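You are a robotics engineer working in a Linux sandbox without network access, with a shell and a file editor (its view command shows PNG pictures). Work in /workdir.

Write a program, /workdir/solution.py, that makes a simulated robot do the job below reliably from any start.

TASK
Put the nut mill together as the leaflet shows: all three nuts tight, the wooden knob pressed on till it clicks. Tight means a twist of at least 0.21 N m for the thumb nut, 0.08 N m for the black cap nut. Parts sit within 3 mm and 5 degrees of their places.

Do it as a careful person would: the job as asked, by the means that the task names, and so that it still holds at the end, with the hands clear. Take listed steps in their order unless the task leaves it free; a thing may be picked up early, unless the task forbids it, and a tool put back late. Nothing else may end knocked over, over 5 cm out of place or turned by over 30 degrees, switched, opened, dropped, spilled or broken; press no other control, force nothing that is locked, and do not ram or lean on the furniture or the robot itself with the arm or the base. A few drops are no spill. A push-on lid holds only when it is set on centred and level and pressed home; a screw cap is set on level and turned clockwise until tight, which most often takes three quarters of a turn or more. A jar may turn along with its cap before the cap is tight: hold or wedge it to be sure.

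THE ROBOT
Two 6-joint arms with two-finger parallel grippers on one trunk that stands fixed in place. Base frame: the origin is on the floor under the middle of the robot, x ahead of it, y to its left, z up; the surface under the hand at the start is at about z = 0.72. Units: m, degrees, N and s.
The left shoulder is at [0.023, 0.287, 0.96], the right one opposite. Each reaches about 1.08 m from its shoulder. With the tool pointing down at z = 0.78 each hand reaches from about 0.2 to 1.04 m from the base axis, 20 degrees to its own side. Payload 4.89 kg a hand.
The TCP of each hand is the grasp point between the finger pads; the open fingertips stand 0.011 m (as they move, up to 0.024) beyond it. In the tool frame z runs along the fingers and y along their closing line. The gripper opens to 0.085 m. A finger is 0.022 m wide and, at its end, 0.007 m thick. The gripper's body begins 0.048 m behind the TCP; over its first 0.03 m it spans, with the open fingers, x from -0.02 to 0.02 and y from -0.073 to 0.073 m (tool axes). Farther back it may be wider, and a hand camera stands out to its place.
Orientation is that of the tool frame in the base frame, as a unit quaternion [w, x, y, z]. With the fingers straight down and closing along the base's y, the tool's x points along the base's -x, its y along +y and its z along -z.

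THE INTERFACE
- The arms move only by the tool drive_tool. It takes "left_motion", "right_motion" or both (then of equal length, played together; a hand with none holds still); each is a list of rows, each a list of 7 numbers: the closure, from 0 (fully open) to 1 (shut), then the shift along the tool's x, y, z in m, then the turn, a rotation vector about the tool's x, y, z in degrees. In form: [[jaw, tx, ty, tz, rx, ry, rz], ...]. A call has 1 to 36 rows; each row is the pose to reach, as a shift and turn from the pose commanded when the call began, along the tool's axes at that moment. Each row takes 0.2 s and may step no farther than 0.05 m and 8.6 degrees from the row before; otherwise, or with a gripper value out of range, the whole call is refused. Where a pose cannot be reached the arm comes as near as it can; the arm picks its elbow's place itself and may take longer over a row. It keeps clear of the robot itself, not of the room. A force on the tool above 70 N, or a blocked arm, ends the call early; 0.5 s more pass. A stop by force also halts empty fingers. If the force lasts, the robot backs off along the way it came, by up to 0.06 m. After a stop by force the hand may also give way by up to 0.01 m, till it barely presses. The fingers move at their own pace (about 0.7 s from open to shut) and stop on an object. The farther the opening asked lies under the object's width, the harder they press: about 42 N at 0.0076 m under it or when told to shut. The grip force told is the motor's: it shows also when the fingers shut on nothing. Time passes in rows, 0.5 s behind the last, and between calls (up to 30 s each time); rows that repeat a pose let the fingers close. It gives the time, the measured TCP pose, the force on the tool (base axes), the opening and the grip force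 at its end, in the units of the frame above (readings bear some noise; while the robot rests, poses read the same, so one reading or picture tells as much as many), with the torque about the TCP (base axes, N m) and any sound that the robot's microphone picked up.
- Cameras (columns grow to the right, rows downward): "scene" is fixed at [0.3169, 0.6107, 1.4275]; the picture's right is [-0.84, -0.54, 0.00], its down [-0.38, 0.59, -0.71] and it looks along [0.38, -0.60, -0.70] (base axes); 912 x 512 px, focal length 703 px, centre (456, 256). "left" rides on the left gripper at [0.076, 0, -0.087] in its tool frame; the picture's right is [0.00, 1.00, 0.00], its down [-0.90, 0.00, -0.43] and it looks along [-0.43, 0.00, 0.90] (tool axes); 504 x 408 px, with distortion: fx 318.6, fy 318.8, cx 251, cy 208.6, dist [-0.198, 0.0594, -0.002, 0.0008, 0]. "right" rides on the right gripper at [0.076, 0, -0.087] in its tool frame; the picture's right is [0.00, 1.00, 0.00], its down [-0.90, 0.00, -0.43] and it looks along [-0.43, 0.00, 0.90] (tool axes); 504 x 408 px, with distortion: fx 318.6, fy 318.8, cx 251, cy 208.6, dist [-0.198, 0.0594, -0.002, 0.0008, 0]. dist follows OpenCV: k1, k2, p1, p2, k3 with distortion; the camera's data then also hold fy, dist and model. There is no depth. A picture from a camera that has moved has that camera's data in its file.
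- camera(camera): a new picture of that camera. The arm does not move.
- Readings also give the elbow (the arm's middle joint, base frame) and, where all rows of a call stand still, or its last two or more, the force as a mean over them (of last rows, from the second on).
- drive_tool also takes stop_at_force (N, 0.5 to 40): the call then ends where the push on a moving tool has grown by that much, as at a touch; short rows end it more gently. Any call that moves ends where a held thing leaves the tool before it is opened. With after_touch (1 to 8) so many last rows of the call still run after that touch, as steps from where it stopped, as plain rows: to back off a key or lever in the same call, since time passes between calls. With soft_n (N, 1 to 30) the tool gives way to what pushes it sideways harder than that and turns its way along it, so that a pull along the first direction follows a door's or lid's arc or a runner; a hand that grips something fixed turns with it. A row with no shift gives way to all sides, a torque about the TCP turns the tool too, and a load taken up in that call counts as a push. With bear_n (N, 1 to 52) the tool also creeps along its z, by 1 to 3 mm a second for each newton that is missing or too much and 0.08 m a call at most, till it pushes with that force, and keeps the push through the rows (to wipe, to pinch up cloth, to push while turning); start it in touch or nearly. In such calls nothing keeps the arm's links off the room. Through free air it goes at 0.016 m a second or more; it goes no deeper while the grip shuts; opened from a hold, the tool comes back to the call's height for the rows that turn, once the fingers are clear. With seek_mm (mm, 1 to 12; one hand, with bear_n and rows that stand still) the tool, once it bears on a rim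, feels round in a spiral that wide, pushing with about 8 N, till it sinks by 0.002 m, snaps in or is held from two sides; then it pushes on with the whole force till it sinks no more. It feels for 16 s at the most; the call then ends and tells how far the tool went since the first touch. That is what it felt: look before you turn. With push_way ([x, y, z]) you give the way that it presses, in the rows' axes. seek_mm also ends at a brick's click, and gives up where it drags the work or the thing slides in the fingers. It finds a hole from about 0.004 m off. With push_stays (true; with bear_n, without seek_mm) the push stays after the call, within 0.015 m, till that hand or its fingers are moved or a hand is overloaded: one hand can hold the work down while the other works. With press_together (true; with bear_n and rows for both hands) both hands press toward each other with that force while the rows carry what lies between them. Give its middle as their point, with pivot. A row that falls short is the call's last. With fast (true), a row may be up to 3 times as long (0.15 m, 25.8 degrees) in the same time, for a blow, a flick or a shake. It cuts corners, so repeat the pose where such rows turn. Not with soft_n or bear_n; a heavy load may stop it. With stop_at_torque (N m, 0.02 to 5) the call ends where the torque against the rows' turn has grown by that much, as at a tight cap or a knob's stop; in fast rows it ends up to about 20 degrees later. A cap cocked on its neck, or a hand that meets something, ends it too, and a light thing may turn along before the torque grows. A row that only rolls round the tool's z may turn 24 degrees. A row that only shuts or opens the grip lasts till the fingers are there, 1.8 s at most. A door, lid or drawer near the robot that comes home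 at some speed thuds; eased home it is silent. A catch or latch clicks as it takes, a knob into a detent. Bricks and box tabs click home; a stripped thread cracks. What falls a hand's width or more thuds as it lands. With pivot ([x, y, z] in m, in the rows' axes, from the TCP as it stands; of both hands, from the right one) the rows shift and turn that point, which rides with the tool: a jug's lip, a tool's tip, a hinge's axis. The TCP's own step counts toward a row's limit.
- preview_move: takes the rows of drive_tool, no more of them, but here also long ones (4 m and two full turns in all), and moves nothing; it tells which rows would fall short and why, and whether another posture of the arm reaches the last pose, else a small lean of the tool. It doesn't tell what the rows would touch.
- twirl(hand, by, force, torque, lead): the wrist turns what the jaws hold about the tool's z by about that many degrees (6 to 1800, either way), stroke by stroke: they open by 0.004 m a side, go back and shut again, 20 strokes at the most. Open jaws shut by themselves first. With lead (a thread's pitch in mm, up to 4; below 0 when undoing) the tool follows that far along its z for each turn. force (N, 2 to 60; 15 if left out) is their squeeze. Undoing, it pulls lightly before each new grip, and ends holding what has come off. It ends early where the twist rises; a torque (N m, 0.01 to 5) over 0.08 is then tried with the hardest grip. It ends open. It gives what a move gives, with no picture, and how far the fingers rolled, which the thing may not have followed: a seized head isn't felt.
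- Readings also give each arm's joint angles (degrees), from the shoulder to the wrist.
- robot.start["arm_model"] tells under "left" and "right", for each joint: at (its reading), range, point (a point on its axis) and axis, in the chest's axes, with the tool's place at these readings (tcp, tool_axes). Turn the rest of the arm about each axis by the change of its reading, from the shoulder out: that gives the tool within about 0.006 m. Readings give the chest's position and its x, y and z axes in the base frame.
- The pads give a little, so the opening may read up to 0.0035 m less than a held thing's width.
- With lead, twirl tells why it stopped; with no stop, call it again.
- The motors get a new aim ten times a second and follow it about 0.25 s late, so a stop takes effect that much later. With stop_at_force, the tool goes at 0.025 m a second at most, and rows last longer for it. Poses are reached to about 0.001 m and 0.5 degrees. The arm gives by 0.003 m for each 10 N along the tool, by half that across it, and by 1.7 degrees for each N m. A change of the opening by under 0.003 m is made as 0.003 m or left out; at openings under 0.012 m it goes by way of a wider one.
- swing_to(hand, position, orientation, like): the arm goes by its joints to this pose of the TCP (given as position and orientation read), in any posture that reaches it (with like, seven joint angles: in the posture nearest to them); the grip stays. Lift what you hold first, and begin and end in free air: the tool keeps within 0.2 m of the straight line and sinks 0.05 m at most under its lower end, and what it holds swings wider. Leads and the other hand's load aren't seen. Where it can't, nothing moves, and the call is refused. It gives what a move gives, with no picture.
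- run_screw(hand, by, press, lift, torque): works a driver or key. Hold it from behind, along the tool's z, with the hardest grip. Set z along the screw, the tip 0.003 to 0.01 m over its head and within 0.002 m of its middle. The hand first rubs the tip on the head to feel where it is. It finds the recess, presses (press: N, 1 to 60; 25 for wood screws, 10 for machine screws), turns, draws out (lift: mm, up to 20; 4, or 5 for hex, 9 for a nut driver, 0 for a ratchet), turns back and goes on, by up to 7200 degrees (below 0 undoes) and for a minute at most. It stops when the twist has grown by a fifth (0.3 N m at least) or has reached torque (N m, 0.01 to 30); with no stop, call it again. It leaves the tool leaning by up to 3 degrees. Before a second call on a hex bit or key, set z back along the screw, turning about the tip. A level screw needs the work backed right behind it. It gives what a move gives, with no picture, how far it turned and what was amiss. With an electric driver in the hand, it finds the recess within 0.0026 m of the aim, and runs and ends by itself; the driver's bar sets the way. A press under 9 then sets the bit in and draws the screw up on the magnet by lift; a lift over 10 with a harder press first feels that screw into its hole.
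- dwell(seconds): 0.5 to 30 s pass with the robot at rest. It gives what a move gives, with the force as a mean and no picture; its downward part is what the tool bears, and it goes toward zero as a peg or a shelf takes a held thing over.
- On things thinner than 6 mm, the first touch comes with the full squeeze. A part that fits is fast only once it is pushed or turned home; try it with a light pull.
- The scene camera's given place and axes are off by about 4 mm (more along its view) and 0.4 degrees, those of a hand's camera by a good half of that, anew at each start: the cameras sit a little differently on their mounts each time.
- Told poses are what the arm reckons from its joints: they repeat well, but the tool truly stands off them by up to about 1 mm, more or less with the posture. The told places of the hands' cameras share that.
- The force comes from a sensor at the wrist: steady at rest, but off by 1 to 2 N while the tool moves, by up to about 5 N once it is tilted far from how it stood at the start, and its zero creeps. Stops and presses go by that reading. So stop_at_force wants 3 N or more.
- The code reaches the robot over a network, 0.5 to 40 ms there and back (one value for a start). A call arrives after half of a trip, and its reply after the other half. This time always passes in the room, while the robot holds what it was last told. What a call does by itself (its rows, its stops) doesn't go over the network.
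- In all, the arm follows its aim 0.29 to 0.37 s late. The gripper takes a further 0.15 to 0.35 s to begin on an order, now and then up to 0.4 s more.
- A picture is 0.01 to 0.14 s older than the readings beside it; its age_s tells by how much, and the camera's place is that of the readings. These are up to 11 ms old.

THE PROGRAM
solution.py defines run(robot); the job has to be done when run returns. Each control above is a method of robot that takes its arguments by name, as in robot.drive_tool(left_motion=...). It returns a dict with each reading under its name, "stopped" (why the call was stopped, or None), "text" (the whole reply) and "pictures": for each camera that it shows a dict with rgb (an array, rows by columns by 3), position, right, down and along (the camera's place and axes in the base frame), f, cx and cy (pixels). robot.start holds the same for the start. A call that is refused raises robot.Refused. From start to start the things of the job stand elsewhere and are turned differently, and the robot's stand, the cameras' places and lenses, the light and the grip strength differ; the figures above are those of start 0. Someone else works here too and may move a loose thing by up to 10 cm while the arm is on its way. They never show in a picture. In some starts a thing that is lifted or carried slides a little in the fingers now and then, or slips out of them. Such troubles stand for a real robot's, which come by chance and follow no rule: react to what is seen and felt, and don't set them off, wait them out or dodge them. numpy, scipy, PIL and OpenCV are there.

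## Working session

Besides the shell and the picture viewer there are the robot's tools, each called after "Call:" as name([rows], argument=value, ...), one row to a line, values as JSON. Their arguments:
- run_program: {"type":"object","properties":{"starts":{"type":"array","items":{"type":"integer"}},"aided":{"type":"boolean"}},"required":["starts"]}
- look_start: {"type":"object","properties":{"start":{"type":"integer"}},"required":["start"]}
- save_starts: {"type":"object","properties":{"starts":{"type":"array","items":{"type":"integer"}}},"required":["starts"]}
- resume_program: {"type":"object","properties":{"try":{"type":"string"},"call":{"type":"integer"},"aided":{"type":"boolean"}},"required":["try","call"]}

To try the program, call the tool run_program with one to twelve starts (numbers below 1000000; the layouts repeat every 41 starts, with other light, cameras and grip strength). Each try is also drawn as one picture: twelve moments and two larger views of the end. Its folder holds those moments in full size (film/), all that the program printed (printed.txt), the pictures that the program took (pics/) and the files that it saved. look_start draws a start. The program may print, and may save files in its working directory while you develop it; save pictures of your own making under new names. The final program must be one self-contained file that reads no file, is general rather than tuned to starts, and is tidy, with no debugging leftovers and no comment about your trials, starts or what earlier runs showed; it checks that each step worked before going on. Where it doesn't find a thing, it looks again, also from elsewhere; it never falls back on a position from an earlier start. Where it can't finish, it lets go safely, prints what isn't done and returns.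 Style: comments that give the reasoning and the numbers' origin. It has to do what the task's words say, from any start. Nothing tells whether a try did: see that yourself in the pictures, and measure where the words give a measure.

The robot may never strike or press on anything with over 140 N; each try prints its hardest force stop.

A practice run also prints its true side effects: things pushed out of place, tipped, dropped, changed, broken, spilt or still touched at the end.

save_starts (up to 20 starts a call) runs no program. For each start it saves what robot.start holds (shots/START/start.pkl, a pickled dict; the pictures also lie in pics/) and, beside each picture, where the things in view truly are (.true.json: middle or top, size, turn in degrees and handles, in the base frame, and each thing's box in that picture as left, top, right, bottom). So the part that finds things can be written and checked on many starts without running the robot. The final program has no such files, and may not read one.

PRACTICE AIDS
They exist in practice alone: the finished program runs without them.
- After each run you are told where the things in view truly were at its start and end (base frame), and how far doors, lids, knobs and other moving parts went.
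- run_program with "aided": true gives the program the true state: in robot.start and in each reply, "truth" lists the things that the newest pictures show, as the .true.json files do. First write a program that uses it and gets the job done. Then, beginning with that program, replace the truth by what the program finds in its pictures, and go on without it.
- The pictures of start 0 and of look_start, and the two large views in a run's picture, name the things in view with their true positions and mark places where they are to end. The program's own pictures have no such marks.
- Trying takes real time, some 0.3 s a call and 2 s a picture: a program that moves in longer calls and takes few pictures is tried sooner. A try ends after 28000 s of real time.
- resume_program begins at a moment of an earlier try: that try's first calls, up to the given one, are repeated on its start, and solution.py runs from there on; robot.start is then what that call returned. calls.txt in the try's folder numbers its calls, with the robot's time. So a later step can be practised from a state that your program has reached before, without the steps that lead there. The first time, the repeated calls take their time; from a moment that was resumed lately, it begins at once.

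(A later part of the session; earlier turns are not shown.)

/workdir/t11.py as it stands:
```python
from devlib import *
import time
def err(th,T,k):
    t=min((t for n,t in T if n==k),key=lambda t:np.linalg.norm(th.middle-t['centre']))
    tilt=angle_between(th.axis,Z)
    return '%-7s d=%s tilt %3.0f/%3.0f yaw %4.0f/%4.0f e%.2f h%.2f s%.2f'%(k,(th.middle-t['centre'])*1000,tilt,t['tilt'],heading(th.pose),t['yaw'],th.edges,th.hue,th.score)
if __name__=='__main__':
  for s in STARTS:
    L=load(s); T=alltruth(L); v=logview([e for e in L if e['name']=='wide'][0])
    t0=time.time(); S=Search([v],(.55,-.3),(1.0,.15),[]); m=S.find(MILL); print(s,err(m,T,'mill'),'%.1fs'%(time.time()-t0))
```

```bash
cd /workdir && cat src/40_arms.py src/50_room.py src/60_grips.py
```

```text
# ---------------------------------------------------------------- the arms

DOWN = turn(Y, 180)  # fingers straight down, closing along the base's y

# Link lengths as they follow from the joint axes in robot.start["arm_model"]; the left arm mirrors the right.
SHOULDER = np.array([0.06, -0.42, 0.96])
UPPER_ARM, FOREARM, WRIST_ASIDE, WRIST_AHEAD, WRIST_TO_TCP = 0.425, 0.392, 0.134, 0.1, 0.242


def posture(side, poses):
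    """For each tool pose: the degrees that the tightest joint has left (below 0: out of reach), and
    points along the forearm and the wrist."""
    mirror = np.array([1, -1 if side == "left" else 1, 1])
    poses = np.reshape(poses, (-1, 4, 4))
    tool_x, tool_z = poses[:, :3, 0] * mirror, poses[:, :3, 2] * mirror
    wrist = poses[:, :3, 3] * mirror - WRIST_TO_TCP * tool_z - SHOULDER
    pan = np.arctan2(wrist[:, 1], wrist[:, 0]) - np.arcsin(WRIST_ASIDE / np.maximum(np.hypot(*wrist.T[:2]), 0.2))
    out = np.c_[np.cos(pan), np.sin(pan), 0 * pan]
    aside = np.cross(Z, out)
    ahead = unit(np.cross(tool_z, aside))
    knuckle = wrist - WRIST_AHEAD * ahead
    end = knuckle - WRIST_ASIDE * aside
    cosine = (np.sum(end ** 2, 1) - UPPER_ARM ** 2 - FOREARM ** 2) / (2 * UPPER_ARM * FOREARM)
    bend = np.arccos(np.clip(cosine, -1, 1))
    lift = np.arctan2(np.sum(end * out, 1), end[:, 2]) - np.arctan2(FOREARM * np.sin(bend), UPPER_ARM + FOREARM * np.cos(bend))
    pitch = np.degrees(lift + bend - np.arctan2(np.sum(ahead * out, 1), ahead[:, 2])) + 90
    yaw = np.degrees(np.arccos(np.clip(np.sum(tool_z * aside, 1), -1, 1)))
    roll = np.degrees(np.arctan2(np.sum(np.cross(-ahead, tool_x) * tool_z, 1), -np.sum(ahead * tool_x, 1)))
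    # The arm is kept from its singular postures: a straight elbow, and a wrist that lines up with it.
    room = np.min([np.degrees(bend) - 8, 150 - np.degrees(bend), 65 - abs(yaw - 90), 168 - abs(roll),
                   125 - abs(wrap(pitch - 100))], axis=0)
    elbow = UPPER_ARM * (np.sin(lift)[:, None] * out + np.cos(lift)[:, None] * Z)
    links = [wrist, knuckle, (knuckle + end) / 2, end] + [end + share * (elbow - end) for share in (0.15, 0.3, 0.45, 0.6)]
    return room, (np.stack(links, 1) + SHOULDER) * mirror


def glide(a, b, long_way=False, step=0.04, degrees=7.5):
    """Poses from a to b in steps that one row may take: lean and roll change evenly, the TCP goes straight."""
    leans = [swing(-Z, pose[:3, 2]) for pose in (a, b)]
    start, end = (heading(inverse(lean) @ pose @ DOWN) for lean, pose in zip(leans, (a, b)))
    roll = wrap(end - start)
    roll -= 360 * np.sign(roll) * long_way
    leans = np.array([unscrew(lean) for lean in leans])
    turned = abs(roll) + 1.1 * np.degrees(np.linalg.norm(leans[1] - leans[0]))
    count = max(1, int(np.ceil(max(np.linalg.norm(b[:3, 3] - a[:3, 3]) / step, turned / degrees))))
    return [frame(a[:3, 3] + share * (b[:3, 3] - a[:3, 3])) @ screw(leans[0] + share * (leans[1] - leans[0]))
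            @ turn(Z, start + share * roll) @ DOWN for share in np.arange(1, count + 1) / count]


class Arm:
    """One arm with its gripper and camera. `load` is the thing that it holds, at its pose in the tool's frame."""

    def __init__(self, robot, side):
        self.robot, self.side = robot, side
        self.readings = robot.start
        self.aim = self.pose       # the pose last commanded: rows count from it
        self.opening = FULL_GAP    # the opening last asked for
        self.mount = NOMINAL_MOUNT.copy()
        self.load = None

    def read(self, name):
        return np.array(self.readings[f"{self.side}_{name}"], float)

    @property
    def pose(self):
        return frame(self.read("position"), Rotation.from_quat(np.roll(self.read("orientation"), -1)).as_matrix())

    @property
    def gap(self):
        return float(self.read("finger_gap"))

    @property
    def force(self):
        return self.read("contact_force")

    def reaches(self, poses):
        return posture(self.side, poses)[0].min() > 0

    def take_reply(self, reply, trust):
        """Moves the estimate of the commanded pose toward the reading, by the share `trust`."""
        self.readings = reply
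        self.aim = self.aim @ screw(trust * unscrew(inverse(self.aim) @ self.pose))
        return reply["stopped"]

    def drive(self, poses, **options):
        """Runs through poses, one a row. Gives the reason if the move was stopped."""
        poses, stopped = list(poses), None
        while poses and not stopped:
            rows = []
            # A rotation vector is unambiguous only up to half a turn.
            while poses and len(rows) < 36 and (not rows or apart(self.aim, poses[0])[1] < 170):
                last = poses.pop(0)
                step = unscrew(inverse(self.aim) @ last)
                rows.append([1 - self.opening / FULL_GAP, *step[:3], *np.degrees(step[3:])])
            reply = self.robot.drive_tool(**{f"{self.side}_motion": np.round(rows, 6).tolist()}, **options)
            self.aim = last
            stopped = reply["stopped"] or next((key for key in reply if "out of reach" in key), None)
            # A move that stops or feels its own way leaves the command where the tool is. In free air
            # the reading mends what error is left from that; in touch it would only add the arm's give.
            felt = stopped or "bear_n" in options or "soft_n" in options
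            self.take_reply(reply, 1.0 if felt else 0.0 if options else 0.5)
        return stopped

    def move(self, pose, step=0.04, **options):
        return self.drive(glide(self.aim, pose, step=step), **options)

    def set_jaws(self, opening):
        self.opening = float(np.clip(opening, 0, FULL_GAP))
        self.drive([self.aim])

    def rest(self, seconds=0.5):
        self.take_reply(self.robot.dwell(seconds=seconds), 0.0)

    def look(self):
        return View(self.robot.camera(camera=self.side)["pictures"][self.side], self.pose, self.mount, self.gap)


# ---------------------------------------------------------------- keeping clear of things

@functools.cache
def hand_balls(gap_mm):
    """The gripper with its camera as balls (x, y, z, radius) in the tool's frame; the pads are bare points."""
    finger = finger_shape(gap_mm)
    rims = finger.edges[finger.sharp(finger.edges), :3]
    from_tip = fingertip(gap_mm * MM) - finger.skin[:, 2], fingertip(gap_mm * MM) - rims[:, 2]
    pads = np.vstack([rims[from_tip[1] < 30 * MM], thinned(finger.skin[from_tip[0] < 30 * MM], 7 * MM)])
    links = thinned(finger.skin[from_tip[0] >= 30 * MM], 12 * MM)
    side = np.vstack([np.c_[pads, np.zeros(len(pads))], np.c_[links, np.full(len(links), 3 * MM)]])
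    body = [(0, 0, z, 45) for z in range(-130, -300, -25)] + [(81, 0, -99, 31), (53, 0, -112, 24), (-43, 0, -102, 28)]
    return np.vstack([side, side * (1, -1, 1, 1), np.array(body) * MM])


def placed(poses, balls):
    """Balls at one pose, or at each of many."""
    centres = balls[:, :3] @ np.swapaxes(poses[..., :3, :3], -1, -2) + poses[..., None, :3, 3]
    return np.concatenate([centres, np.broadcast_to(balls[:, 3:], centres.shape[:-1] + (1,))], -1)


def skin_balls(thing):
    return np.c_[apply(thing.pose, thing.shape.sparse_skin), np.zeros(len(thing.shape.sparse_skin))]


def arm_balls(side, poses, gap, load=None):
    """What the hand holds, the hand, the wrist and the forearm as balls in the base frame."""
    own = hand_balls(round(gap / MM))
    links = posture(side, poses)[1].reshape(np.shape(poses)[:-2] + (-1, 3))
    return np.concatenate([placed(poses, np.vstack([skin_balls(load), own]) if load else own),
                           np.concatenate([links, np.full(links.shape[:-1] + (1,), 0.062)], -1)], -2)


def clearance(balls, things, enough=0.02, table=TABLE_Z):
    """The least distance of each set of balls from the table and the things; more than `enough` isn't told apart."""
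    flat = balls.reshape(-1, 4)
    gaps = np.minimum(enough, flat[:, 2] - flat[:, 3] - table)
    for thing in things:
        low, high = thing.shape.bounds
        corners = apply(thing.pose, list(itertools.product(*zip(low, high))))
        near = np.flatnonzero(flat[:, 2] - flat[:, 3] < corners[:, 2].max() + enough)
        for k in (0, 1):
            reach = flat[near, 3] + enough
            near = near[(flat[near, k] + reach > corners[:, k].min()) & (flat[near, k] - reach < corners[:, k].max())]
        if len(near):
            gaps[near] = np.minimum(gaps[near], thing.distance(flat[near, :3]) - flat[near, 3])
    return gaps.reshape(balls.shape[:-1]).min(-1)


def gap_between(balls, others):
    """Roughly how far two arms' balls stay apart; the many small ones are thinned out."""
    ours, theirs = (np.concatenate([b[..., :-18:12, :], b[..., -18:, :]], -2).reshape(-1, 4) for b in (balls, others))
    return np.min(cdist(ours[:, :3], theirs[:, :3]) - ours[:, 3:] - theirs[:, 3])


TRAVEL_HEIGHT = TABLE_Z + 0.075  # over any loose part, even one that someone has moved


def route(side, start, goal, gap, load, things, other):
    """The rows of the lowest way (up, across, down) that is in reach and clear of everything, or None.

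    other: the balls of the other arm."""
    home = SHOULDER * (1, -1 if side == "left" else 1, 1)
    ends = np.array([start, goal])
    tight = clearance(arm_balls(side, ends, gap, load), things)

    def raised(pose, height, inward):
        pull = unit((home - pose[:3, 3]) * (1, 1, 0)) * inward
        return shift(pull[0], pull[1], max(0, height - pose[2, 3])) @ pose

    def clear(rows):
        # 15 mm cover the corners that the lagging arm cuts; near its ends the way may be as tight as they are.
        poses = np.array(rows + [a @ screw(unscrew(inverse(a) @ b) / 2) for a, b in zip([start] + rows, rows)])
        away = np.array([np.linalg.norm(poses[:, :2, 3] - end[:2, 3], axis=1) + MM * turned_from(poses, end) for end in ends])
        room = np.minimum(15 * MM, np.min(tight[:, None] - 1.5 * MM + 0.5 * away, axis=0))
        balls = arm_balls(side, poses, gap, load)
        return (np.all(clearance(balls, things) >= room) and gap_between(balls, other) > 10 * MM
                and np.all(balls[away.min(0) > 0.04, :, 2] > TRAVEL_HEIGHT))

    for inward, height in itertools.product((0, 0.04, 0.1), np.arange(min(start[2, 3], goal[2, 3]), 1.12, 0.025)):
        corners = [raised(start, height, inward), raised(goal, height, inward)]
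        for long_way in (False, True):
            up, across, down = glide(start, corners[0]), glide(*corners, long_way), glide(corners[1], goal)
            if posture(side, up + across + down)[0].min() > 0:
                if clear(up + across + down):
                    # A corner is held for one more row, so that the arm catches up before it turns off.
                    return up + up[-1:] * (len(up) > 1) + across + across[-1:] * (len(down) > 1) + down
                break
    return None


def turned_from(poses, pose):
    """The angles (degrees) between many orientations and one."""
    return np.degrees(np.arccos(np.clip((np.einsum("...ij,ij->...", poses[..., :3, :3], pose[:3, :3]) - 1) / 2, -1, 1)))


def leaning(tools):
    """How far (degrees) tool poses lean from pointing straight down."""
    return np.degrees(np.arccos(np.clip(-tools[..., 2, 2], -1, 1)))


def camera_axes(azimuth, slant, roll):
    """The axes of a camera that stands off the vertical by `slant`, toward `azimuth`, and looks back at the origin."""
    return turn(Z, azimuth) @ turn(Y, slant) @ turn(Z, roll - azimuth) @ frame(axes=np.array([Y, X, -Z]).T)


VIEW_AXES = np.array([camera_axes(azimuth, slant, roll) for slant in (0, 14, 27, 40)
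                      for azimuth in range(0, 360, 30 if slant else 360) for roll in range(0, 360, 20)])


def viewpoints(arm, target, distance):
    """All tool poses in reach from which the camera looks at the target, with the camera's pose for each."""
    cameras = VIEW_AXES.copy()
    cameras[:, :3, 3] = target - distance * cameras[:, :3, 2]
    tools = cameras @ inverse(arm.mount)
    usable = (posture(arm.side, tools)[0] > 8) & (leaning(tools) < 55)
    return tools[usable], cameras[usable]


# ---------------------------------------------------------------- choosing a grip

# Two opposite faces that the pads can press on. `at` has its y along the closing line; `patch` is the
# rectangle (x0, x1, z0, z1) that they may touch and `aims` the spots (x, z) in it to aim for, in mm.
Pinch = collections.namedtuple("Pinch", "at width patch aims cost")


def across(width, bottom, top, spin=0):
    """A pinch across a round part, where the pads touch it along a line."""
    return Pinch(turn(Z, spin), width, (0, 0, bottom, top), [(0, (bottom + top) / 2)], 0)


def end_to_end(height, radius):
    return Pinch(shift(z=height / 2 * MM) @ turn(X, 90), height, (-radius, radius, -radius, radius), [(0, 0), (0, radius / 2)], 1.5)


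SQUARE = Shape("shaft's square", [box(-4.3, 4.3, -4.3, 4.3, 0, 11), rod(3.75, 11, 24)], 2, 4)

PINCHES = {
    DRAWER: [Pinch(shift(y=-58.2 * MM), 8, (-50, 50, 10, 45), [(x, 38) for x in (-28, 0, 28)], 0)]
    + [Pinch(turn(Z, spin) @ shift(y=43 * MM), 4, (-50, 50, 10, 40), [(x, 33) for x in (-36, 0, 36)], 1) for spin in (90, -90)],
    RING: [across(58, 12, 22.3, spin) for spin in range(0, 180, 15)],
    HOPPER: [Pinch(shift(y=48.5 * MM), 4.4, (-10, 10, 42, 52), [(0, 47)], 0)],
    SHAFT: [Pinch(np.eye(4), 12, (0, 0, 42, 116), [(0, z) for z in range(60, 111, 10)], 0)],
    BRIDGE: [Pinch(np.eye(4), 32, (-68, 68, 0, 8), [(x, 4) for x in (-36, -18, 0, 18, 36)], 0)],
    NUT: [across(29.6, 4.2, 15), end_to_end(15, 7)],
    BUSH: [across(27.4, 7.4, 17.4), end_to_end(17.4, 7)],
    COLLAR: [across(24, 0, 12), end_to_end(12, 9)],
    CRANK: [Pinch(np.eye(4), 28 - max(0, x - 11) * 8 / 85, (0, 85, 0, 12), [(x, 6)], 0) for x in (12, 24, 36, 48, 60)],
    SQUARE: [Pinch(np.eye(4), 8.6, (-4, 4, 1, 11), [(0, 6)], 0)],
    CAP: [across(29.5, 0, 13), end_to_end(21, 7)],
    KNOB: [across(28.2, 21, 31), end_to_end(36.1, 7)],
}
# Where the long parts balance: the farther from there they are held, the more they twist in the grip.
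BALANCE = {SHAFT: (0, 0, 50), CRANK: (40, 0, 6)}

# The tool's pose in the part's frame, the gap when it holds, and the opening to come and go with.
Grip = collections.namedtuple("Grip", "cost pose width opening lean")


@functools.cache
def grips(shape):
    """All ways to hold a shape, the firmest first."""
    found, itself = [], [Thing(shape, np.eye(4))]
    balance = np.array(BALANCE[shape]) * MM if shape in BALANCE else shape.middle
    for pinch in PINCHES[shape]:
        x0, x1, z0, z1 = pinch.patch
        patch = np.array([(x, 0, z) for x in np.arange(x0, x1 + 0.1) for z in np.arange(z0, z1 + 0.1)]) * MM
        width, tip = pinch.width * MM, fingertip(pinch.width * MM)
        if shape.folds == 0 and x0 == x1:
            ways = [(lean, 0) for lean in range(-165, 181, 15)]
        else:
            ways = itertools.product(range(-60, 61, 15) if pinch.at[2, 2] else (0,), (0, 180))
        tools, costs, leans = [], [], []
        for (lean, flip), (x, z), aside, deep in itertools.product(ways, pinch.aims, (-6, 0, 6), (1, 3, 4.5, 6, 9, 12)):
            tool = (shift(x * MM, 0, z * MM) @ turn(Y, lean) @ turn(Z, flip) @ DOWN @ shift(-aside * MM, 0, deep * MM - tip))
            touch = apply(inverse(tool), patch)
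            touch = touch[(abs(touch[:, 0]) < 10.5 * MM) & (touch[:, 2] < tip - 0.4 * MM)]
            spread = np.linalg.norm(np.ptp(touch, axis=0)) / MM if len(touch) else 0
            if spread >= 5:
                centre = touch.mean(0)
                lever = np.linalg.norm(apply(pinch.at @ tool, centre) - balance)
                # Firm: a long contact, well up the pad and in its middle, near the point of balance.
                costs.append(pinch.cost + max(0, 11 - spread) / 4 + max(0, 6 - (tip - centre[2]) / MM) / 5
                             + (centre[0] / (10 * MM)) ** 2 + lever / 0.06 + min(abs(lean), 90) / 120)
                tools.append(pinch.at @ tool)
                leans.append(abs(lean))
        tools = np.array(tools)
        # Nothing else of the part may be in the fingers' way as they come and as they close.
        shut = clearance(placed(tools, hand_balls(round(pinch.width + 1.5))), itself, 3 * MM, -np.inf) > 0
        for spare, cost in ((12, 0), (6, 0.7)):
            opening = max(14, round(pinch.width + spare))
            free = [clearance(placed(tools @ shift(z=-back), hand_balls(opening)), itself, 3 * MM, -np.inf) > 1.5 * MM
                    for back in (0, 0.015)]
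            found += [Grip(costs[k] + cost, tools[k], width, opening * MM, leans[k]) for k in np.flatnonzero(shut & free[0] & free[1])]
    return sorted(found, key=lambda grip: grip.cost)


def alike(shape, pose):
    """All poses (of a round shape: every 15 degrees) in which the shape fills the same space."""
    if shape.folds == 0 and abs(pose[2, 2]) < 0.999:  # start with its y level, as fingers close best
        pose = pose @ turn(Z, np.degrees(np.arctan2(pose[2, 1], pose[2, 0])))
    poses = [pose @ turn(Z, spin) for spin in np.arange(0, 360, 360 / (shape.folds or 24))]
    if shape is COLLAR:
        poses += [pose @ about(shape.middle, turn(Y, 180)) for pose in poses]
    return np.array(poses)


def strain(side, tools, gaps, things):
    """For each tool pose: how awkward it is (lean, joints near their ends, little room), or infinity."""
    shape, tools = tools.shape[:-2], tools.reshape(-1, 4, 4)
    room, lean = posture(side, tools)[0], leaning(tools)
    cost = np.where((room > 4) & (lean < 63), 0.5 * (lean / 45) ** 2 + np.maximum(0, 16 - room) / 16, np.inf)
    free = np.full(len(tools), 5 * MM)
    for gap in gaps:
        live = np.flatnonzero(np.isfinite(cost) & (free > 1.2 * MM))
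        if len(live):
            free[live] = np.minimum(free[live], clearance(arm_balls(side, tools[live], gap), things, 5 * MM))
    return np.where(free > 1.2 * MM, cost + (5 * MM - free) / (6 * MM), np.inf).reshape(shape)


STANDOFF = 0.06  # from so far back along the fingers the camera sees the part beyond them

# `part` is the pose in which the part is taken, `goal` the one to bring it to.
Plan = collections.namedtuple("Plan", "cost arm grip part goal")


def plans(arms, part, goals, things, there, usable=None):
    """Ways to take the part and bring it to one of the goals, about in the order of their cost.

    goals: for each, the poses that the held part must be able to take; the last one is the goal itself.
    things, there: what is in the way at the start, and at the goal."""
    starts, queue, count = alike(part.shape, part.pose), [], itertools.count()
    choice = [grip for grip in grips(part.shape) if not usable or usable(grip)]
    for first in range(0, len(choice), 40):
        batch = sorted(choice[first:first + 40], key=lambda grip: (grip.width, grip.opening))
        for arm, ((width, opening), group) in itertools.product(
                arms, [(key, list(group)) for key, group in itertools.groupby(batch, lambda grip: (grip.width, grip.opening))]):
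            poses = np.array([grip.pose for grip in group])
            take = strain(arm.side, starts @ poses[:, None], (opening, width), things)
            take[posture(arm.side, starts @ poses[:, None] @ shift(z=-STANDOFF))[0].reshape(take.shape) < 2] = np.inf
            live = np.flatnonzero(np.isfinite(take).any(1))
            if len(live):
                ends = goals @ poses[live, None, None]
                leave = strain(arm.side, ends, (max(14 * MM, width + 8 * MM), width), there).max(2)
                for k, cost, tools in zip(live, leave, ends[:, :, -1]):
                    for start in np.argsort(take[k])[:3]:
                        roll = turned_from(tools, starts[start] @ poses[k]) + turned_from(arm.aim, starts[start] @ poses[k])
                        total = group[k].cost + take[k, start] + cost + roll / 900
                        if np.isfinite(total.min()):
                            plan = Plan(total.min(), arm, group[k], starts[start], goals[np.argmin(total)])
                            heapq.heappush(queue, (plan.cost, next(count), plan))
        while queue and (first + 40 >= len(choice) or queue[0][0] < choice[first + 40].cost + 1.0):
            yield heapq.heappop(queue)[2]
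```

```bash
cd /workdir && cat devlib.py build.sh par.sh; cat dev/ex8.py; cat t12.py
```

```text
import glob,pickle,sys,os
exec(''.join(open(f).read() for f in sorted(glob.glob('/workdir/src/[0-9]*.py'))))
from mont import mont
np.set_printoptions(precision=2,suppress=True,linewidth=160)
def draw(view,things,scale=3,crop=None,others=(),gamma=.7,size=None):
    im=(255*(view.rgb[...,::-1]/255)**gamma).astype(np.uint8)
    im=cv2.resize(im,None,fx=scale,fy=scale,interpolation=cv2.INTER_CUBIC); allp=[]
    for t in things:
        P,T,w=outline_in(view,t,[o for o in others if o is not t])
        px=(view.pixels(apply(t.pose,P))+.5)*scale-.5; allp.append(px)
        for (u,v),ww in zip(px,w): cv2.circle(im,(int(u*16),int(v*16)),12,(0,255,0) if ww>.8 else (255,0,255),-1,cv2.LINE_AA,4)
    if crop:
        c=(view.pixels(things[0].middle)*scale).astype(int); h=int(crop*scale/2)
        im=cv2.copyMakeBorder(im,h,h,h,h,0); c=np.clip(c,0,view.size*scale); im=im[c[1]:c[1]+2*h,c[0]:c[0]+2*h]
    if size: im=cv2.resize(im,(size,size),interpolation=cv2.INTER_AREA)
    return cv2.rotate(im,cv2.ROTATE_180)
def bundle(name,obs,keys,corr=None,widths=(4,3,2,1.5,1,.8,.6,.6,.6),slack=(10,10,10,10,10,10),ds=1.5,verbose=True):
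    """obs: list of [pose, [views]]; fits dims (keys), poses, and the correction matrices in corr (list of arrays, changed in place)"""
    corr=corr or []; d0=dict(D[name]); p0=[o[0].copy() for o in obs]
    for width in widths:
        sh=make(name); base,_=sh.gather('edges',sh.step); dd=[]
        for k in keys:
            s2=make(name,**{k:D[name][k]+1e-4}); r2,_=s2.gather('edges',s2.step)
            dd.append((r2[:,:3]-base[:,:3])/1e-4 if len(r2)==len(base) else 0*base[:,:3])
        from scipy.spatial import cKDTree
        tree=cKDTree(base[:,:3]); n=len(keys)+6*len(obs)+6*len(corr); B=[]
        for i,(pose,views) in enumerate(obs):
            for v in views:
                P,T,w=outline_in(v,Thing(sh,pose))
                if not len(P): continue
                seen,px,nm,rt=linearise(v,pose,P,T); J=np.zeros((len(P),n)); ro=rt@(inverse(v.pose)@pose)[:3,:3]; idx=tree.query(P)[1]
                for j in range(len(keys)): J[:,j]=np.sum(ro*dd[j][idx],1)
                a=len(keys)+6*i; J[:,a:a+6]=np.c_[ro,np.cross(P,ro)]
                for j,c in enumerate(corr):
                    if c is v.mount: a=len(keys)+6*len(obs)+6*j; J[:,a:a+6]=-np.c_[rt,np.cross(seen,rt)]
                B.append((J,*v.edge_peaks(sh,px,nm,np.ceil(2*width+.5)),w))
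        J,o,s,w=(np.concatenate(c) for c in zip(*B))
        U=np.repeat((MM,np.pi/180),3)
        sig=np.r_[np.full(len(keys),ds),np.tile(np.array(slack)*U,len(obs)),np.tile(np.array([2,2,2,.2,.2,.2])*U,len(corr))]
        cur=np.concatenate([[D[name][k]-d0[k] for k in keys]]+[unscrew(inverse(a)@b[0]) for a,b in zip(p0,obs)]+[unscrew(inverse(NOMINAL_MOUNT)@c) for c in corr])
        st,H=robust_step(J,o,s,w,np.diag(sig**-2.),-cur/sig**2,width)
        for j,k in enumerate(keys): D[name][k]+=st[j]
        for i in range(len(obs)): obs[i][0]=obs[i][0]@screw(st[len(keys)+6*i:][:6])
        for j,c in enumerate(corr): c[:]=c@screw(st[len(keys)+6*len(obs)+6*j:][:6])
    if verbose:
        sd=np.sqrt(np.diag(np.linalg.inv(H+np.diag(sig**-2.))))
        m=np.take_along_axis(o-(J@st)[:,None],np.argmax(s/(1+((o-(J@st)[:,None])/.8)**2)**2,1)[:,None],1)[:,0]
        print(name,' '.join('%s=%.2f(%.2f)'%(k,D[name][k],sd[j]*.5) for j,k in enumerate(keys)),'med|r|=%.2f'%np.median(abs(m)))
        for c in corr: print(' corr',unscrew(inverse(NOMINAL_MOUNT)@c)/U)
    return make(name)

def logview(e,mount=None,gain=None):
    return View(e['pic'],frame(*e['pose']),NOMINAL_MOUNT.copy() if mount is None else mount,np.ones(3) if gain is None else gain,e.get('last',{}).get(e['hand']+'_finger_gap',.0853))
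SHORT={'white bush':'bush','blue collar':'collar','thumb nut':'nut','black cap nut':'cap','mill crank':'crank','grinding ring':'ring','red hopper':'hopper','catch drawer':'drawer','mill body':'mill','grinding shaft':'shaft','black bridge':'bridge','wooden knob':'knob','hopper board':'lboard','mill parts board':'rboard'}
def load(s):
    return pickle.load(open(sorted(glob.glob('/workdir/runs/*_start%s/log.pkl'%s))[-1],'rb'))
def alltruth(L):
    T={}
    for e in L:
        for t in e['truth'] or []:
            if t['name'] in SHORT and not any(k[0]==SHORT[t['name']] and np.linalg.norm(np.subtract(v['centre'],t['centre']))<.01 for k,v in T.items()): T[SHORT[t['name']],len(T)]=t
    return [(k[0],t) for k,t in T.items()]
def p6(pose): return unscrew(pose)*np.repeat((1000,57.296),3)
def ortho(views,pose,half,res=.0005):
    g=np.stack(np.meshgrid(np.arange(-half[0],half[0],res),np.arange(half[1],-half[1],-res)),-1); P=apply(pose,np.dstack([g,0*g[...,0]]))
    ims=[]
    for v in views:
        px=v.pixels(P).astype(np.float32); im=cv2.remap(v.rgb,px,None,cv2.INTER_CUBIC); m=cv2.remap(v.unblocked,px,None,cv2.INTER_LINEAR)>.99
        im[~m]=np.nan; ims.append(im)
    return np.nan_to_num(np.nanmedian(ims,0)).clip(0,255).astype(np.uint8)[...,::-1]

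SH=dict(mill=MILL,lboard=LEFT_BOARD,rboard=RIGHT_BOARD,drawer=DRAWER,ring=RING,hopper=HOPPER,shaft=SHAFT,bridge=BRIDGE,nut=NUT,bush=BUSH,collar=COLLAR,crank=CRANK,cap=CAP,knob=KNOB)
def from_truth(n,t): return Thing(SH[n],frame(t['centre'])@turn(Z,t['yaw'])@frame(-SH[n].middle))
STARTS=sorted(int(d.split('start')[1].split('/')[0]) for d in glob.glob('/workdir/runs/01[89]_start*/log.pkl'))

_o=open('/workdir/dev/olddims.py').read(); exec(_o[:_o.index('TABLE_Z =')])
#!/bin/bash
cd /workdir; cat src/[0-9]*.py "$@" > solution.py; python -m py_compile solution.py
#!/bin/bash
export OMP_NUM_THREADS=1 OPENBLAS_NUM_THREADS=1; python $1 h0 > v/o1.txt 2>&1 & python $1 h1 > v/o2.txt 2>&1; wait; sort -s -n -k1,1 v/o1.txt v/o2.txt | cut -c1-${2:-130}

def main(robot):
    L,R=Arm(robot,'left'),Arm(robot,'right'); other={L:R,R:L}
    things=[]
    def visit(arm,target,dist,want,tag):
        tools,cams=viewpoints(arm,np.array(target),dist)
        cost=turned_from(cams,want) if want is not None else turned_from(tools,arm.aim)*.3+np.degrees(np.arccos(np.clip(-cams[:,2,2],-1,1)))*.5
        for i in np.argsort(cost)[:40]:
            if clearance(arm_balls(arm.side,tools[i],FULL_GAP),things)<.019: continue
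            rows=route(arm,tools[i],things,other[arm])
            if rows:
                s=arm.drive(rows)
                if s: print('STOP',tag,s)
                return shot(arm,tag)
        print('no view',tag)
    PK={L:frame((.42,.45,1.0))@DOWN,R:frame((.42,-.45,1.0))@DOWN}
    for a in(L,R): LOG.append(dict(name='start',hand=a.side,pic=robot.start['pictures'][a.side],pose=(a.pose[:3,3],a.pose[:3,:3]),truth=robot.start['truth']))
    L.move(PK[L])
    visit(R,(.76,-.08,.76),.42,camera_axes(180,14,0),'wide')
    m=from_truth([t for t in R.truth if t['name']=='mill body'][0]); things.append(m)
    for arm,sg in((R,1),(L,-1)):
        c=np.array([m.middle[0]-.01,m.middle[1]-.28*sg,.73]); T={}
        for az,sl,ro,d in((90,14,0,.36),(180,27,-40,.36),(-90,27,-100,.33),(0,14,-40,.33),(-90,14,60,.35),(150,27,120,.33)):
            if visit(arm,c,d,camera_axes(az*sg,sl,ro*sg),'survey'):
                for t in arm.truth:
                    if t['name'] in SHORT and t['name']!='mill body' and (t['centre'][1]-m.middle[1])*sg<0: T[t['name'],tuple(np.round(t['centre'],2))]=t
        ts=list(T.values()); things+= [from_truth(t) for t in ts if t['name'] in('red hopper','catch drawer') or t['name']=='grinding shaft' and t['tilt']<20]
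        for t in sorted(ts,key=lambda t:t['centre'][1]):
            if t['tilt']>8 or t['name'] in('black cap nut','grinding ring'): visit(arm,t['centre'],.16+max(t['size'])*.6,None,t['name'])
        arm.drive(route(arm,PK[arm],things,other[arm]))
from t11 import *
def side(s,hand,L,T,m):
    n=hand[0]+'board'; t0=time.time()
    mount=NOMINAL_MOUNT.copy(); gain=np.ones(3); E=[e for e in L if e['name']=='survey' and e['hand']==hand]; vs=[logview(e,mount,gain) for e in E]
    sg=1 if hand=='left' else -1; c=m.middle[:2]+(0,.28*sg)
    b=Search(vs,c-.12,c+.12,[m]).find(SH[n]); calibrate(mount,[b,m],vs); face(b,vs,[m]); (b.score<.25 or abs(wrap(heading(b.pose)+90))>30) and print(s,err(b,T,n))
    P=apply(b.pose,np.random.uniform((-.13,-.09,.008),(.13,.09,.008),(200,3)))
    gain[:]=PINE_RGB/np.median(np.vstack([sample(v.rgb,v.pixels(P))[sample(v.unblocked,v.pixels(P))>.99] for v in vs]),0)
    vs=[logview(e,mount,gain) for e in E]
    S=Search(vs,b.middle[:2]-(.19,.22),b.middle[:2]+(.2,.22),[m,b]); out={n:b.pose,'mill':m.pose,'mount':mount,'gain':gain}
    for k in ('hopper','drawer','ring','shaft') if hand=='left' else ('bridge','crank','bush','collar','nut','nut2','cap','knob'):
        t0=time.time(); th=S.find(SH[k.rstrip('2')],[b.pose@shift(-.016,-.0663,.008)]*(k=='shaft')); S.known.append(th); out[k]=th.pose; line=err(th,T,k.rstrip('2'))
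        t=min((t for n,t in T if n==k.rstrip('2')),key=lambda t:np.linalg.norm(th.middle-t['centre']))
        tilt=angle_between(th.axis,Z); tilt=min(tilt,180-tilt) if k in('collar',) else tilt
        bad=np.linalg.norm(th.middle-t['centre'])>.003 or abs(tilt-t['tilt'])>6 or th.score<.3
        if bad or len(sys.argv)>1: print(s,'BAD' if bad else '   ',line,'%.1fs'%(time.time()-t0))
    return out
if __name__=='__main__':
  for s in STARTS[int(sys.argv.pop()[1:])::2] if sys.argv[1][0]=='h' else map(int,sys.argv[1:]):
    L=load(s); T=alltruth(L); m=from_truth('mill',dict(T)['mill'])
    pickle.dump({h:side(s,h,L,T,m) for h in('right','left')},open('v/found%d.pkl'%s,'wb'))
```

```bash
cd /workdir && cat dev/exlib.py; cat dev/ex6.py dev/ex7.py; ls runs; ls start0/pics shots/5 shots/5/pics
```

```text
import pickle,os
np.set_printoptions(precision=2,suppress=True,linewidth=170)
SHORT={'white bush':'bush','blue collar':'collar','thumb nut':'nut','black cap nut':'cap','mill crank':'crank','grinding ring':'ring','red hopper':'hopper','catch drawer':'drawer','mill body':'mill','grinding shaft':'shaft','black bridge':'bridge','wooden knob':'knob'}
SH={n:make(n) for n in SHORT.values()}
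LOG=[]
def orient(yaw,lean=0,toward=0):
    return turn(Z,toward)@turn(Y,-lean)@turn(Z,yaw-toward)@DOWN
def viewpose(arm,target,dist,R):
    cam=R@arm.mount
    return frame(np.asarray(target)-cam[:3,2]*dist-cam[:3,3])@R
def from_truth(t):
    sh=SH[SHORT[t['name']]]
    return Thing(sh,frame(t['centre'])@turn(Z,t['yaw'])@frame(-sh.middle))
def st(arm,tag=''):
    r=arm.readings; extra={k:v for k,v in r.items() if not(k.startswith('left_') or k.startswith('right_') or k.startswith('chest') or k in('text','pictures','truth','t','stopped') or 'joints allow' in k)}
    print(tag,'t',r['t'],'p',arm.pose[:3,3]*1000,'F',arm.force,'M',arm.read('moment'),'gap %.1f'%(arm.gap*1000),'grip',arm.read('grasp_force'),(r['stopped'] or '')[:90],{k:v for k,v in extra.items() if not k.startswith('stopped')})
def go(arm,pose,high=None):
    if high:
        a=arm.aim.copy(); b=pose.copy(); a[2,3]=max(a[2,3],high); b[2,3]=max(b[2,3],high)
        mid=glide(a,b)
        if not arm.reaches(mid) and arm.reaches(glide(a,b,True)): mid=glide(a,b,True)
        s=arm.drive(glide(arm.aim,a)+mid+glide(b,pose))
    else: s=arm.move(pose)
    if s: st(arm,'STOPPED')
def shot(arm,tag):
    r=arm.robot.camera(camera=arm.side); pic=r['pictures'][arm.side]
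    LOG.append(dict(name=tag,hand=arm.side,pic=pic,pose=(arm.pose[:3,3],arm.pose[:3,:3]),truth=r.get('truth'),last={arm.side+'_finger_gap':arm.gap},mount=arm.mount.copy()))
    arm.truth=r.get('truth')
    return View(pic,arm.pose,arm.mount,arm.gap)
def tell(arm,name,mill):
    for t in arm.truth or []:
        if SHORT.get(t['name'])==name: print('   truth',name,apply(inverse(mill.pose),t['centre'])*1000,t['yaw'],t['tilt'])
def p6(pose): return unscrew(pose)*np.repeat((1000,57.296),3)
def restore(robot,path):
    S=pickle.load(open(path,'rb')); L,R=Arm(robot,'left'),Arm(robot,'right')
    for a in(L,R): a.mount[:]=S['mounts'][a.side]; a.mill=Thing(SH['mill'],S['mills'][a.side]); a.opening=S.get('open',{}).get(a.side,FULL_GAP)
    T={n:Thing(SH[n.rstrip('2')],p) for n,p in S['T'].items()}
    return L,R,T
def store(L,R,T):
    pickle.dump(dict(T={n:t.pose for n,t in T.items()},mills={a.side:a.mill.pose for a in(L,R)},mounts={a.side:a.mount for a in(L,R)},open={a.side:a.opening for a in(L,R)}),open('state.pkl','wb'))
def topgrasp(tipz,width,yaw,at=(0,0)):
    return shift(at[0],at[1],tipz+fingertip(width))@turn(Z,yaw)@DOWN
def pick(arm,th,G,width,extra=.02,high=.93,lift=.93):
    P=th.pose@G; arm.opening=min(FULL_GAP,width+extra)
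    go(arm,P@shift(z=-.05),high); s=arm.move(P,stop_at_force=10)
    arm.set_jaws(0); st(arm,'gripped '+th.shape.name)
    arm.load=Thing(th.shape,inverse(arm.pose)@th.pose)
    up=arm.aim.copy(); up[2,3]=lift; arm.move(up); inhand(arm)
def inhand(arm,v=None):
    v=v or shot(arm,'held '+arm.load.shape.name); old=arm.load.pose
    free,s0=fit(arm.load.shape,old,[v],(1.5,1.5,1.5,3,3,3),held=True)
    arm.load.pose,sc=fit(arm.load.shape,old,[v],(1.5,1.5,.01,.1,.1,3),held=True)
    print('  in hand',p6(inverse(old)@arm.load.pose),'at',arm.load.pose[:3,3]*1000,'score %.2f'%sc,'free',p6(inverse(old)@free),'%.2f'%s0)
    return v
def hover(arm,target,h,high=.99):
    go(arm,shift(z=h)@target@inverse(arm.load.pose),high)
def lower(arm,target,over=.002,f=8):
    s=arm.move(shift(z=-over)@target@inverse(arm.load.pose),stop_at_force=f)
    st(arm,'lowered'); print('  part vs target',p6(inverse(target)@arm.pose@arm.load.pose))
def release(arm,width,extra=.012,up=.05):
    arm.set_jaws(width+extra); arm.move(arm.aim@shift(z=-up)); arm.load=None
def check(arm,th,others=(),yaws=(0,60),d=.2):
    vs=[]
    for yaw in yaws:
        P=viewpose(arm,th.middle,d,orient(yaw,15,yaw)); arm.opening=FULL_GAP
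        if arm.reaches(P): go(arm,P,1.0); vs.append(shot(arm,'set '+th.shape.name))
    th.pose,sc=fit(th.shape,th.pose,vs,(4,4,4,4,4,4),others); print('check',th.shape.name,p6(inverse(arm.mill.pose)@th.pose),'%.2f'%sc); tell(arm,th.shape.name,arm.mill)
def run(robot):
    try: main(robot)
    finally: pickle.dump(LOG,open('log.pkl','wb'))
PARK={'left':frame((.5,.42,1.02))@DOWN,'right':frame((.5,-.42,1.02))@DOWN}

_take=Arm.take_reply
TRACE=open('trace.txt','w')
def _take2(self,reply,on_course=1.0):
    aim=self.aim; r=_take(self,reply,on_course)
    extra={k:v for k,v in reply.items() if not(k.startswith('left_') or k.startswith('right_') or k.startswith('chest') or k in('text','pictures','truth','t','stopped') or 'joints allow' in k or k.startswith('stopped'))}
    print(reply['t'],self.side[0],self.pose[:3,3]*1000,'off',(self.pose-aim)[:3,3]*1000,'F',self.force,'gap %.1f'%(self.gap*1000),(r or '')[:100],extra or '',file=TRACE,flush=True)
    return r
Arm.take_reply=_take2
def seek(arm,target,n=10,mm=4):
    r=arm.robot.drive_tool(**{arm.side+'_motion':[[1-arm.opening/FULL_GAP,0,0,0,0,0,0]]*3},bear_n=n,seek_mm=mm); arm.take_reply(r); st(arm,'seek'); print('  part vs target',p6(inverse(target)@arm.pose@arm.load.pose))
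def bear(arm,target,n=10,rows=5):
    arm.drive([arm.aim]*rows,bear_n=n); st(arm,'bear'); print('  part vs target',p6(inverse(target)@arm.pose@arm.load.pose))
def yawed(th,yaw): th.pose=th.pose@turn(Z,yaw-heading(th.pose)); return th
def err(arm,target): return p6(inverse(target)@arm.pose@arm.load.pose)

def main(robot):
    L,R,T=restore(robot,'/workdir/runs/015_start5/state.pkl'); M=R.mill.pose=R.mill.pose@shift(0,.0009,0)
    n=T['nut']; n.pose=frame((M@shift(.063,0,.154))[:3,3])@turn(Z,120)
    R.opening=.04; P=n.pose@topgrasp(.005,.03,0); go(R,P@shift(z=-.04),.97); R.move(P); R.set_jaws(0); R.rest(); m0=R.read('moment'); st(R,'grip')
    for k in range(30):
        R.drive([R.aim@turn(Z,4),R.aim@turn(Z,8)],stop_at_force=30); R.rest(); print(k,'yaw %.1f'%heading(R.pose@DOWN),R.read('moment')-m0,R.force,'%.1f'%(R.gap*1000),R.readings.get('heard',''),flush=True)
    v=shot(R,'x'); tell(R,'nut',R.mill); tell(R,'mill',R.mill)
    R.set_jaws(.04); R.move(R.aim@shift(z=-.05))
    u=yawed(T['bush'],0); pick(R,u,topgrasp(.008,.027,0),.027,high=.97,lift=.9)
    tgt=frame((M@shift(0,0,.1465))[:3,3])@turn(Z,0); hover(R,tgt,.062); inhand(R); lower(R,tgt)
    for k in range(2):
        if err(R,tgt)[2]>1.5: seek(R,tgt)
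        if err(R,tgt)[2]>1.5: lower(R,tgt)
    if err(R,tgt)[2]>2: return
    release(R,.027,up=.06); u.pose=tgt; check(R,u,[],(0,))
    u=yawed(T['collar'],-90); pick(R,u,topgrasp(.002,.024,0),.024,extra=.012,high=.97,lift=.9)
    tgt=frame((M@shift(0,0,.164))[:3,3])@turn(Z,0); hover(R,tgt,.045); inhand(R); lower(R,tgt)
    for k in range(2):
        if err(R,tgt)[2]>1.5: seek(R,tgt)
        if err(R,tgt)[2]>1.5: lower(R,tgt)
    if err(R,tgt)[2]>2: return
    release(R,.024,up=.06); u.pose=tgt; check(R,u,[],(0,45,90),.12)
    tell(R,'shaft',R.mill); store(L,R,T)

def refind(R,th,yaws=(0,50)):
    P=viewpose(R,th.middle,.2,orient(0,10,0)); R.opening=FULL_GAP; go(R,P,.97); v=shot(R,th.shape.name)
    ts=[t for t in R.truth if SHORT.get(t['name'])==th.shape.name.replace('mill ','')]
    if ts:
        t=min(ts,key=lambda t:np.linalg.norm(th.middle-t['centre'])); th.pose[:3,3]+=t['centre']-th.middle
    go(R,viewpose(R,th.middle,.17,orient(-60,10,-60)))
    th.pose,sc=fit(th.shape,th.pose,[v,shot(R,th.shape.name)],(3,3,3,9,9,9),widths=(5,3,2,1,.7,.6)); print('refind',th.shape.name,th.middle*1000,th.axis,sc); return th
def seat(R,tgt,tol=1.5):
    lower(R,tgt)
    for k in range(2):
        if err(R,tgt)[2]>tol: seek(R,tgt)
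        if err(R,tgt)[2]>tol: lower(R,tgt)
    return err(R,tgt)[2]<tol+.5
def flat(th,ax): # canonical roll
    z=th.axis; x=unit(np.cross(Z,z)); th.pose=frame(th.pose[:3,3],np.array([x,np.cross(z,x),z]).T); return th
def main(robot):
    L,R,T=restore(robot,'/workdir/runs/015_start5/state.pkl'); M=R.mill.pose=R.mill.pose@shift(0,.0009,0)
    u=yawed(T['bush'],0); pick(R,u,topgrasp(.008,.027,0),.027,high=.97,lift=.9)
    tgt=frame((M@shift(0,0,.1465))[:3,3]); hover(R,tgt,.062)
    if not seat(R,tgt): return
    release(R,.027,up=.06)
    u=yawed(refind(R,T['collar']),-90); pick(R,u,topgrasp(.002,.024,0),.024,extra=.012,high=.8,lift=.9)
    if R.gap<.02: u=yawed(refind(R,T['collar']),-90); pick(R,u,topgrasp(.002,.024,0),.024,extra=.012,high=.8,lift=.9)
    tgt=frame((M@shift(0,0,.164))[:3,3]); hover(R,tgt,.045); inhand(R)
    if not seat(R,tgt): return
    release(R,.024,up=.06); u.pose=tgt; check(R,u,[],(0,45),.12); tell(R,'shaft',R.mill)
    P=M@topgrasp(.1785,.008,115); R.opening=.025; go(R,P@shift(z=-.04),.97); R.move(P); R.set_jaws(0); st(R,'square')
    shot(R,'sq'); tell(R,'shaft',R.mill)
    m0=R.read('moment'); R.move(M@topgrasp(.1785,.008,60)); st(R,'sq turned'); shot(R,'sq'); tell(R,'shaft',R.mill)
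    R.move(M@topgrasp(.1785,.008,90)); R.set_jaws(.02); R.move(R.aim@shift(z=-.05)); shot(R,'sq'); tell(R,'shaft',R.mill)
    c=refind(R,T['crank']); pick(R,c,topgrasp(.003,.026,180,(.022,0)),.026,extra=.014,high=.85,lift=.9)
    tgt=M@shift(z=.176); hover(R,tgt,.032); inhand(R)
    if not seat(R,tgt): return
    release(R,.027,up=.05); c.pose=tgt; check(R,c,[],(0,),.17); tell(R,'shaft',R.mill)
    u=yawed(refind(R,T['cap']),0); pick(R,u,topgrasp(.003,.03,0),.03,extra=.012,high=.8,lift=.9)
    tgt=frame((M@shift(0,0,.188))[:3,3])@turn(Z,150); hover(R,tgt,.02); inhand(R); lower(R,tgt,0,6); seek(R,tgt,8)
    P=R.aim.copy(); P=frame(P[:3,3])@orient(155); R.move(P)
    for k in range(9):
        s=R.drive([P@shift(z=.00125*j*22/360)@turn(Z,22*j) for j in range(1,15)],stop_at_torque=.12); st(R,'stroke'); print('   yaw',heading(R.pose@DOWN))
        R.set_jaws(.038); shot(R,'cap'); tell(R,'cap',R.mill); tell(R,'crank',R.mill)
        if s: break
        P=P@shift(z=.00125*308/360); R.drive([P@turn(Z,22*j) for j in range(13,-1,-1)]); R.set_jaws(0)
    r=robot.twirl(hand='right',by=200,force=15,torque=.13,lead=1.25); R.take_reply(r,1); st(R,'twirl'); shot(R,'cap'); tell(R,'cap',R.mill); tell(R,'crank',R.mill)
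    R.opening=.04; R.move(R.aim@shift(z=-.05))
    check(R,c,[],(0,),.17)
    k=Thing(SH['knob'],pickle.load(open('/workdir/v/knob5.pkl','rb'))); k=flat(refind(R,k),0)
    # end to end, camera away from the mill
    for sgn in(1,-1):
        G=shift(0,-.002+fingertip(.036),.018)@frame(axes=np.array([sgn*X,sgn*Z,-Y]).T)
        if (k.pose@G)[1,0]<0: break
    pick(R,k,G,.036,extra=.014,high=.95,lift=.82)
    spot=k.pose.copy(); spot[:3,3]=[.66,-.34,spot[2,3]+.008]; spot=about(apply(spot,k.shape.middle),turn(Z,180-np.degrees(np.arctan2(k.axis[1],k.axis[0]))))@spot
    hover(R,spot,.02,.82); lower(R,spot,.002,4); release(R,.036); k.pose=spot; k=flat(refind(R,k),0)
    for sgn in(1,-1):
        z=unit(-Y-Z); G=frame(np.array([0,0,.025])-z*(fingertip(.028)-.005),np.array([np.cross(sgn*X,z),sgn*X,z]).T)
        if (k.pose@G)[2,0]>0: break
    pick(R,k,G,.028,high=.85,lift=.82)
    for yaw in range(0,360,15):
        spot=shift(.66,-.34,.7283)@turn(Z,yaw)
        if (spot@G)[1,2]>.69: break
    hover(R,spot,.02,.82); inhand(R); lower(R,spot,.001,4); release(R,.028); k.pose=spot; k=yawed(refind(R,k),0)
    pick(R,k,topgrasp(.018,.028,0),.028,high=.85,lift=.85)
    tgt=frame((c.pose@shift(.085,0,.012))[:3,3]); hover(R,tgt,.022); inhand(R); lower(R,tgt,0,6); seek(R,tgt,10)
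    for n in(20,30,45):
        bear(R,tgt,n,8); inhand(R)
        if R.readings.get('heard'): break
    release(R,.028); k.pose=tgt; check(R,k,[],(0,),.17); tell(R,'crank',R.mill); tell(R,'mill',R.mill)
004_start1
005_start1
006_start20
007_start5
008_start0
008_start11
008_start3
008_start7
009_start9
010_start20
010_start33
011_start5
012_start5
013_start5
014_start5
015_start5
016_start5
017_start5
018_start41
018_start42
018_start44
018_start63
019_start43
019_start45
019_start46
019_start47
019_start48
019_start49
019_start50
019_start51
019_start52
019_start53
019_start54
019_start55
shots/5:
pics
start.pkl

shots/5/pics:
000_left.json
000_left.png
000_left.true.json
000_right.json
000_right.png
000_right.true.json
000_scene.json
000_scene.png
000_scene.true.json

start0/pics:
000_left.json
000_left.png
000_right.json
000_right.png
000_scene.json
000_scene.png
```

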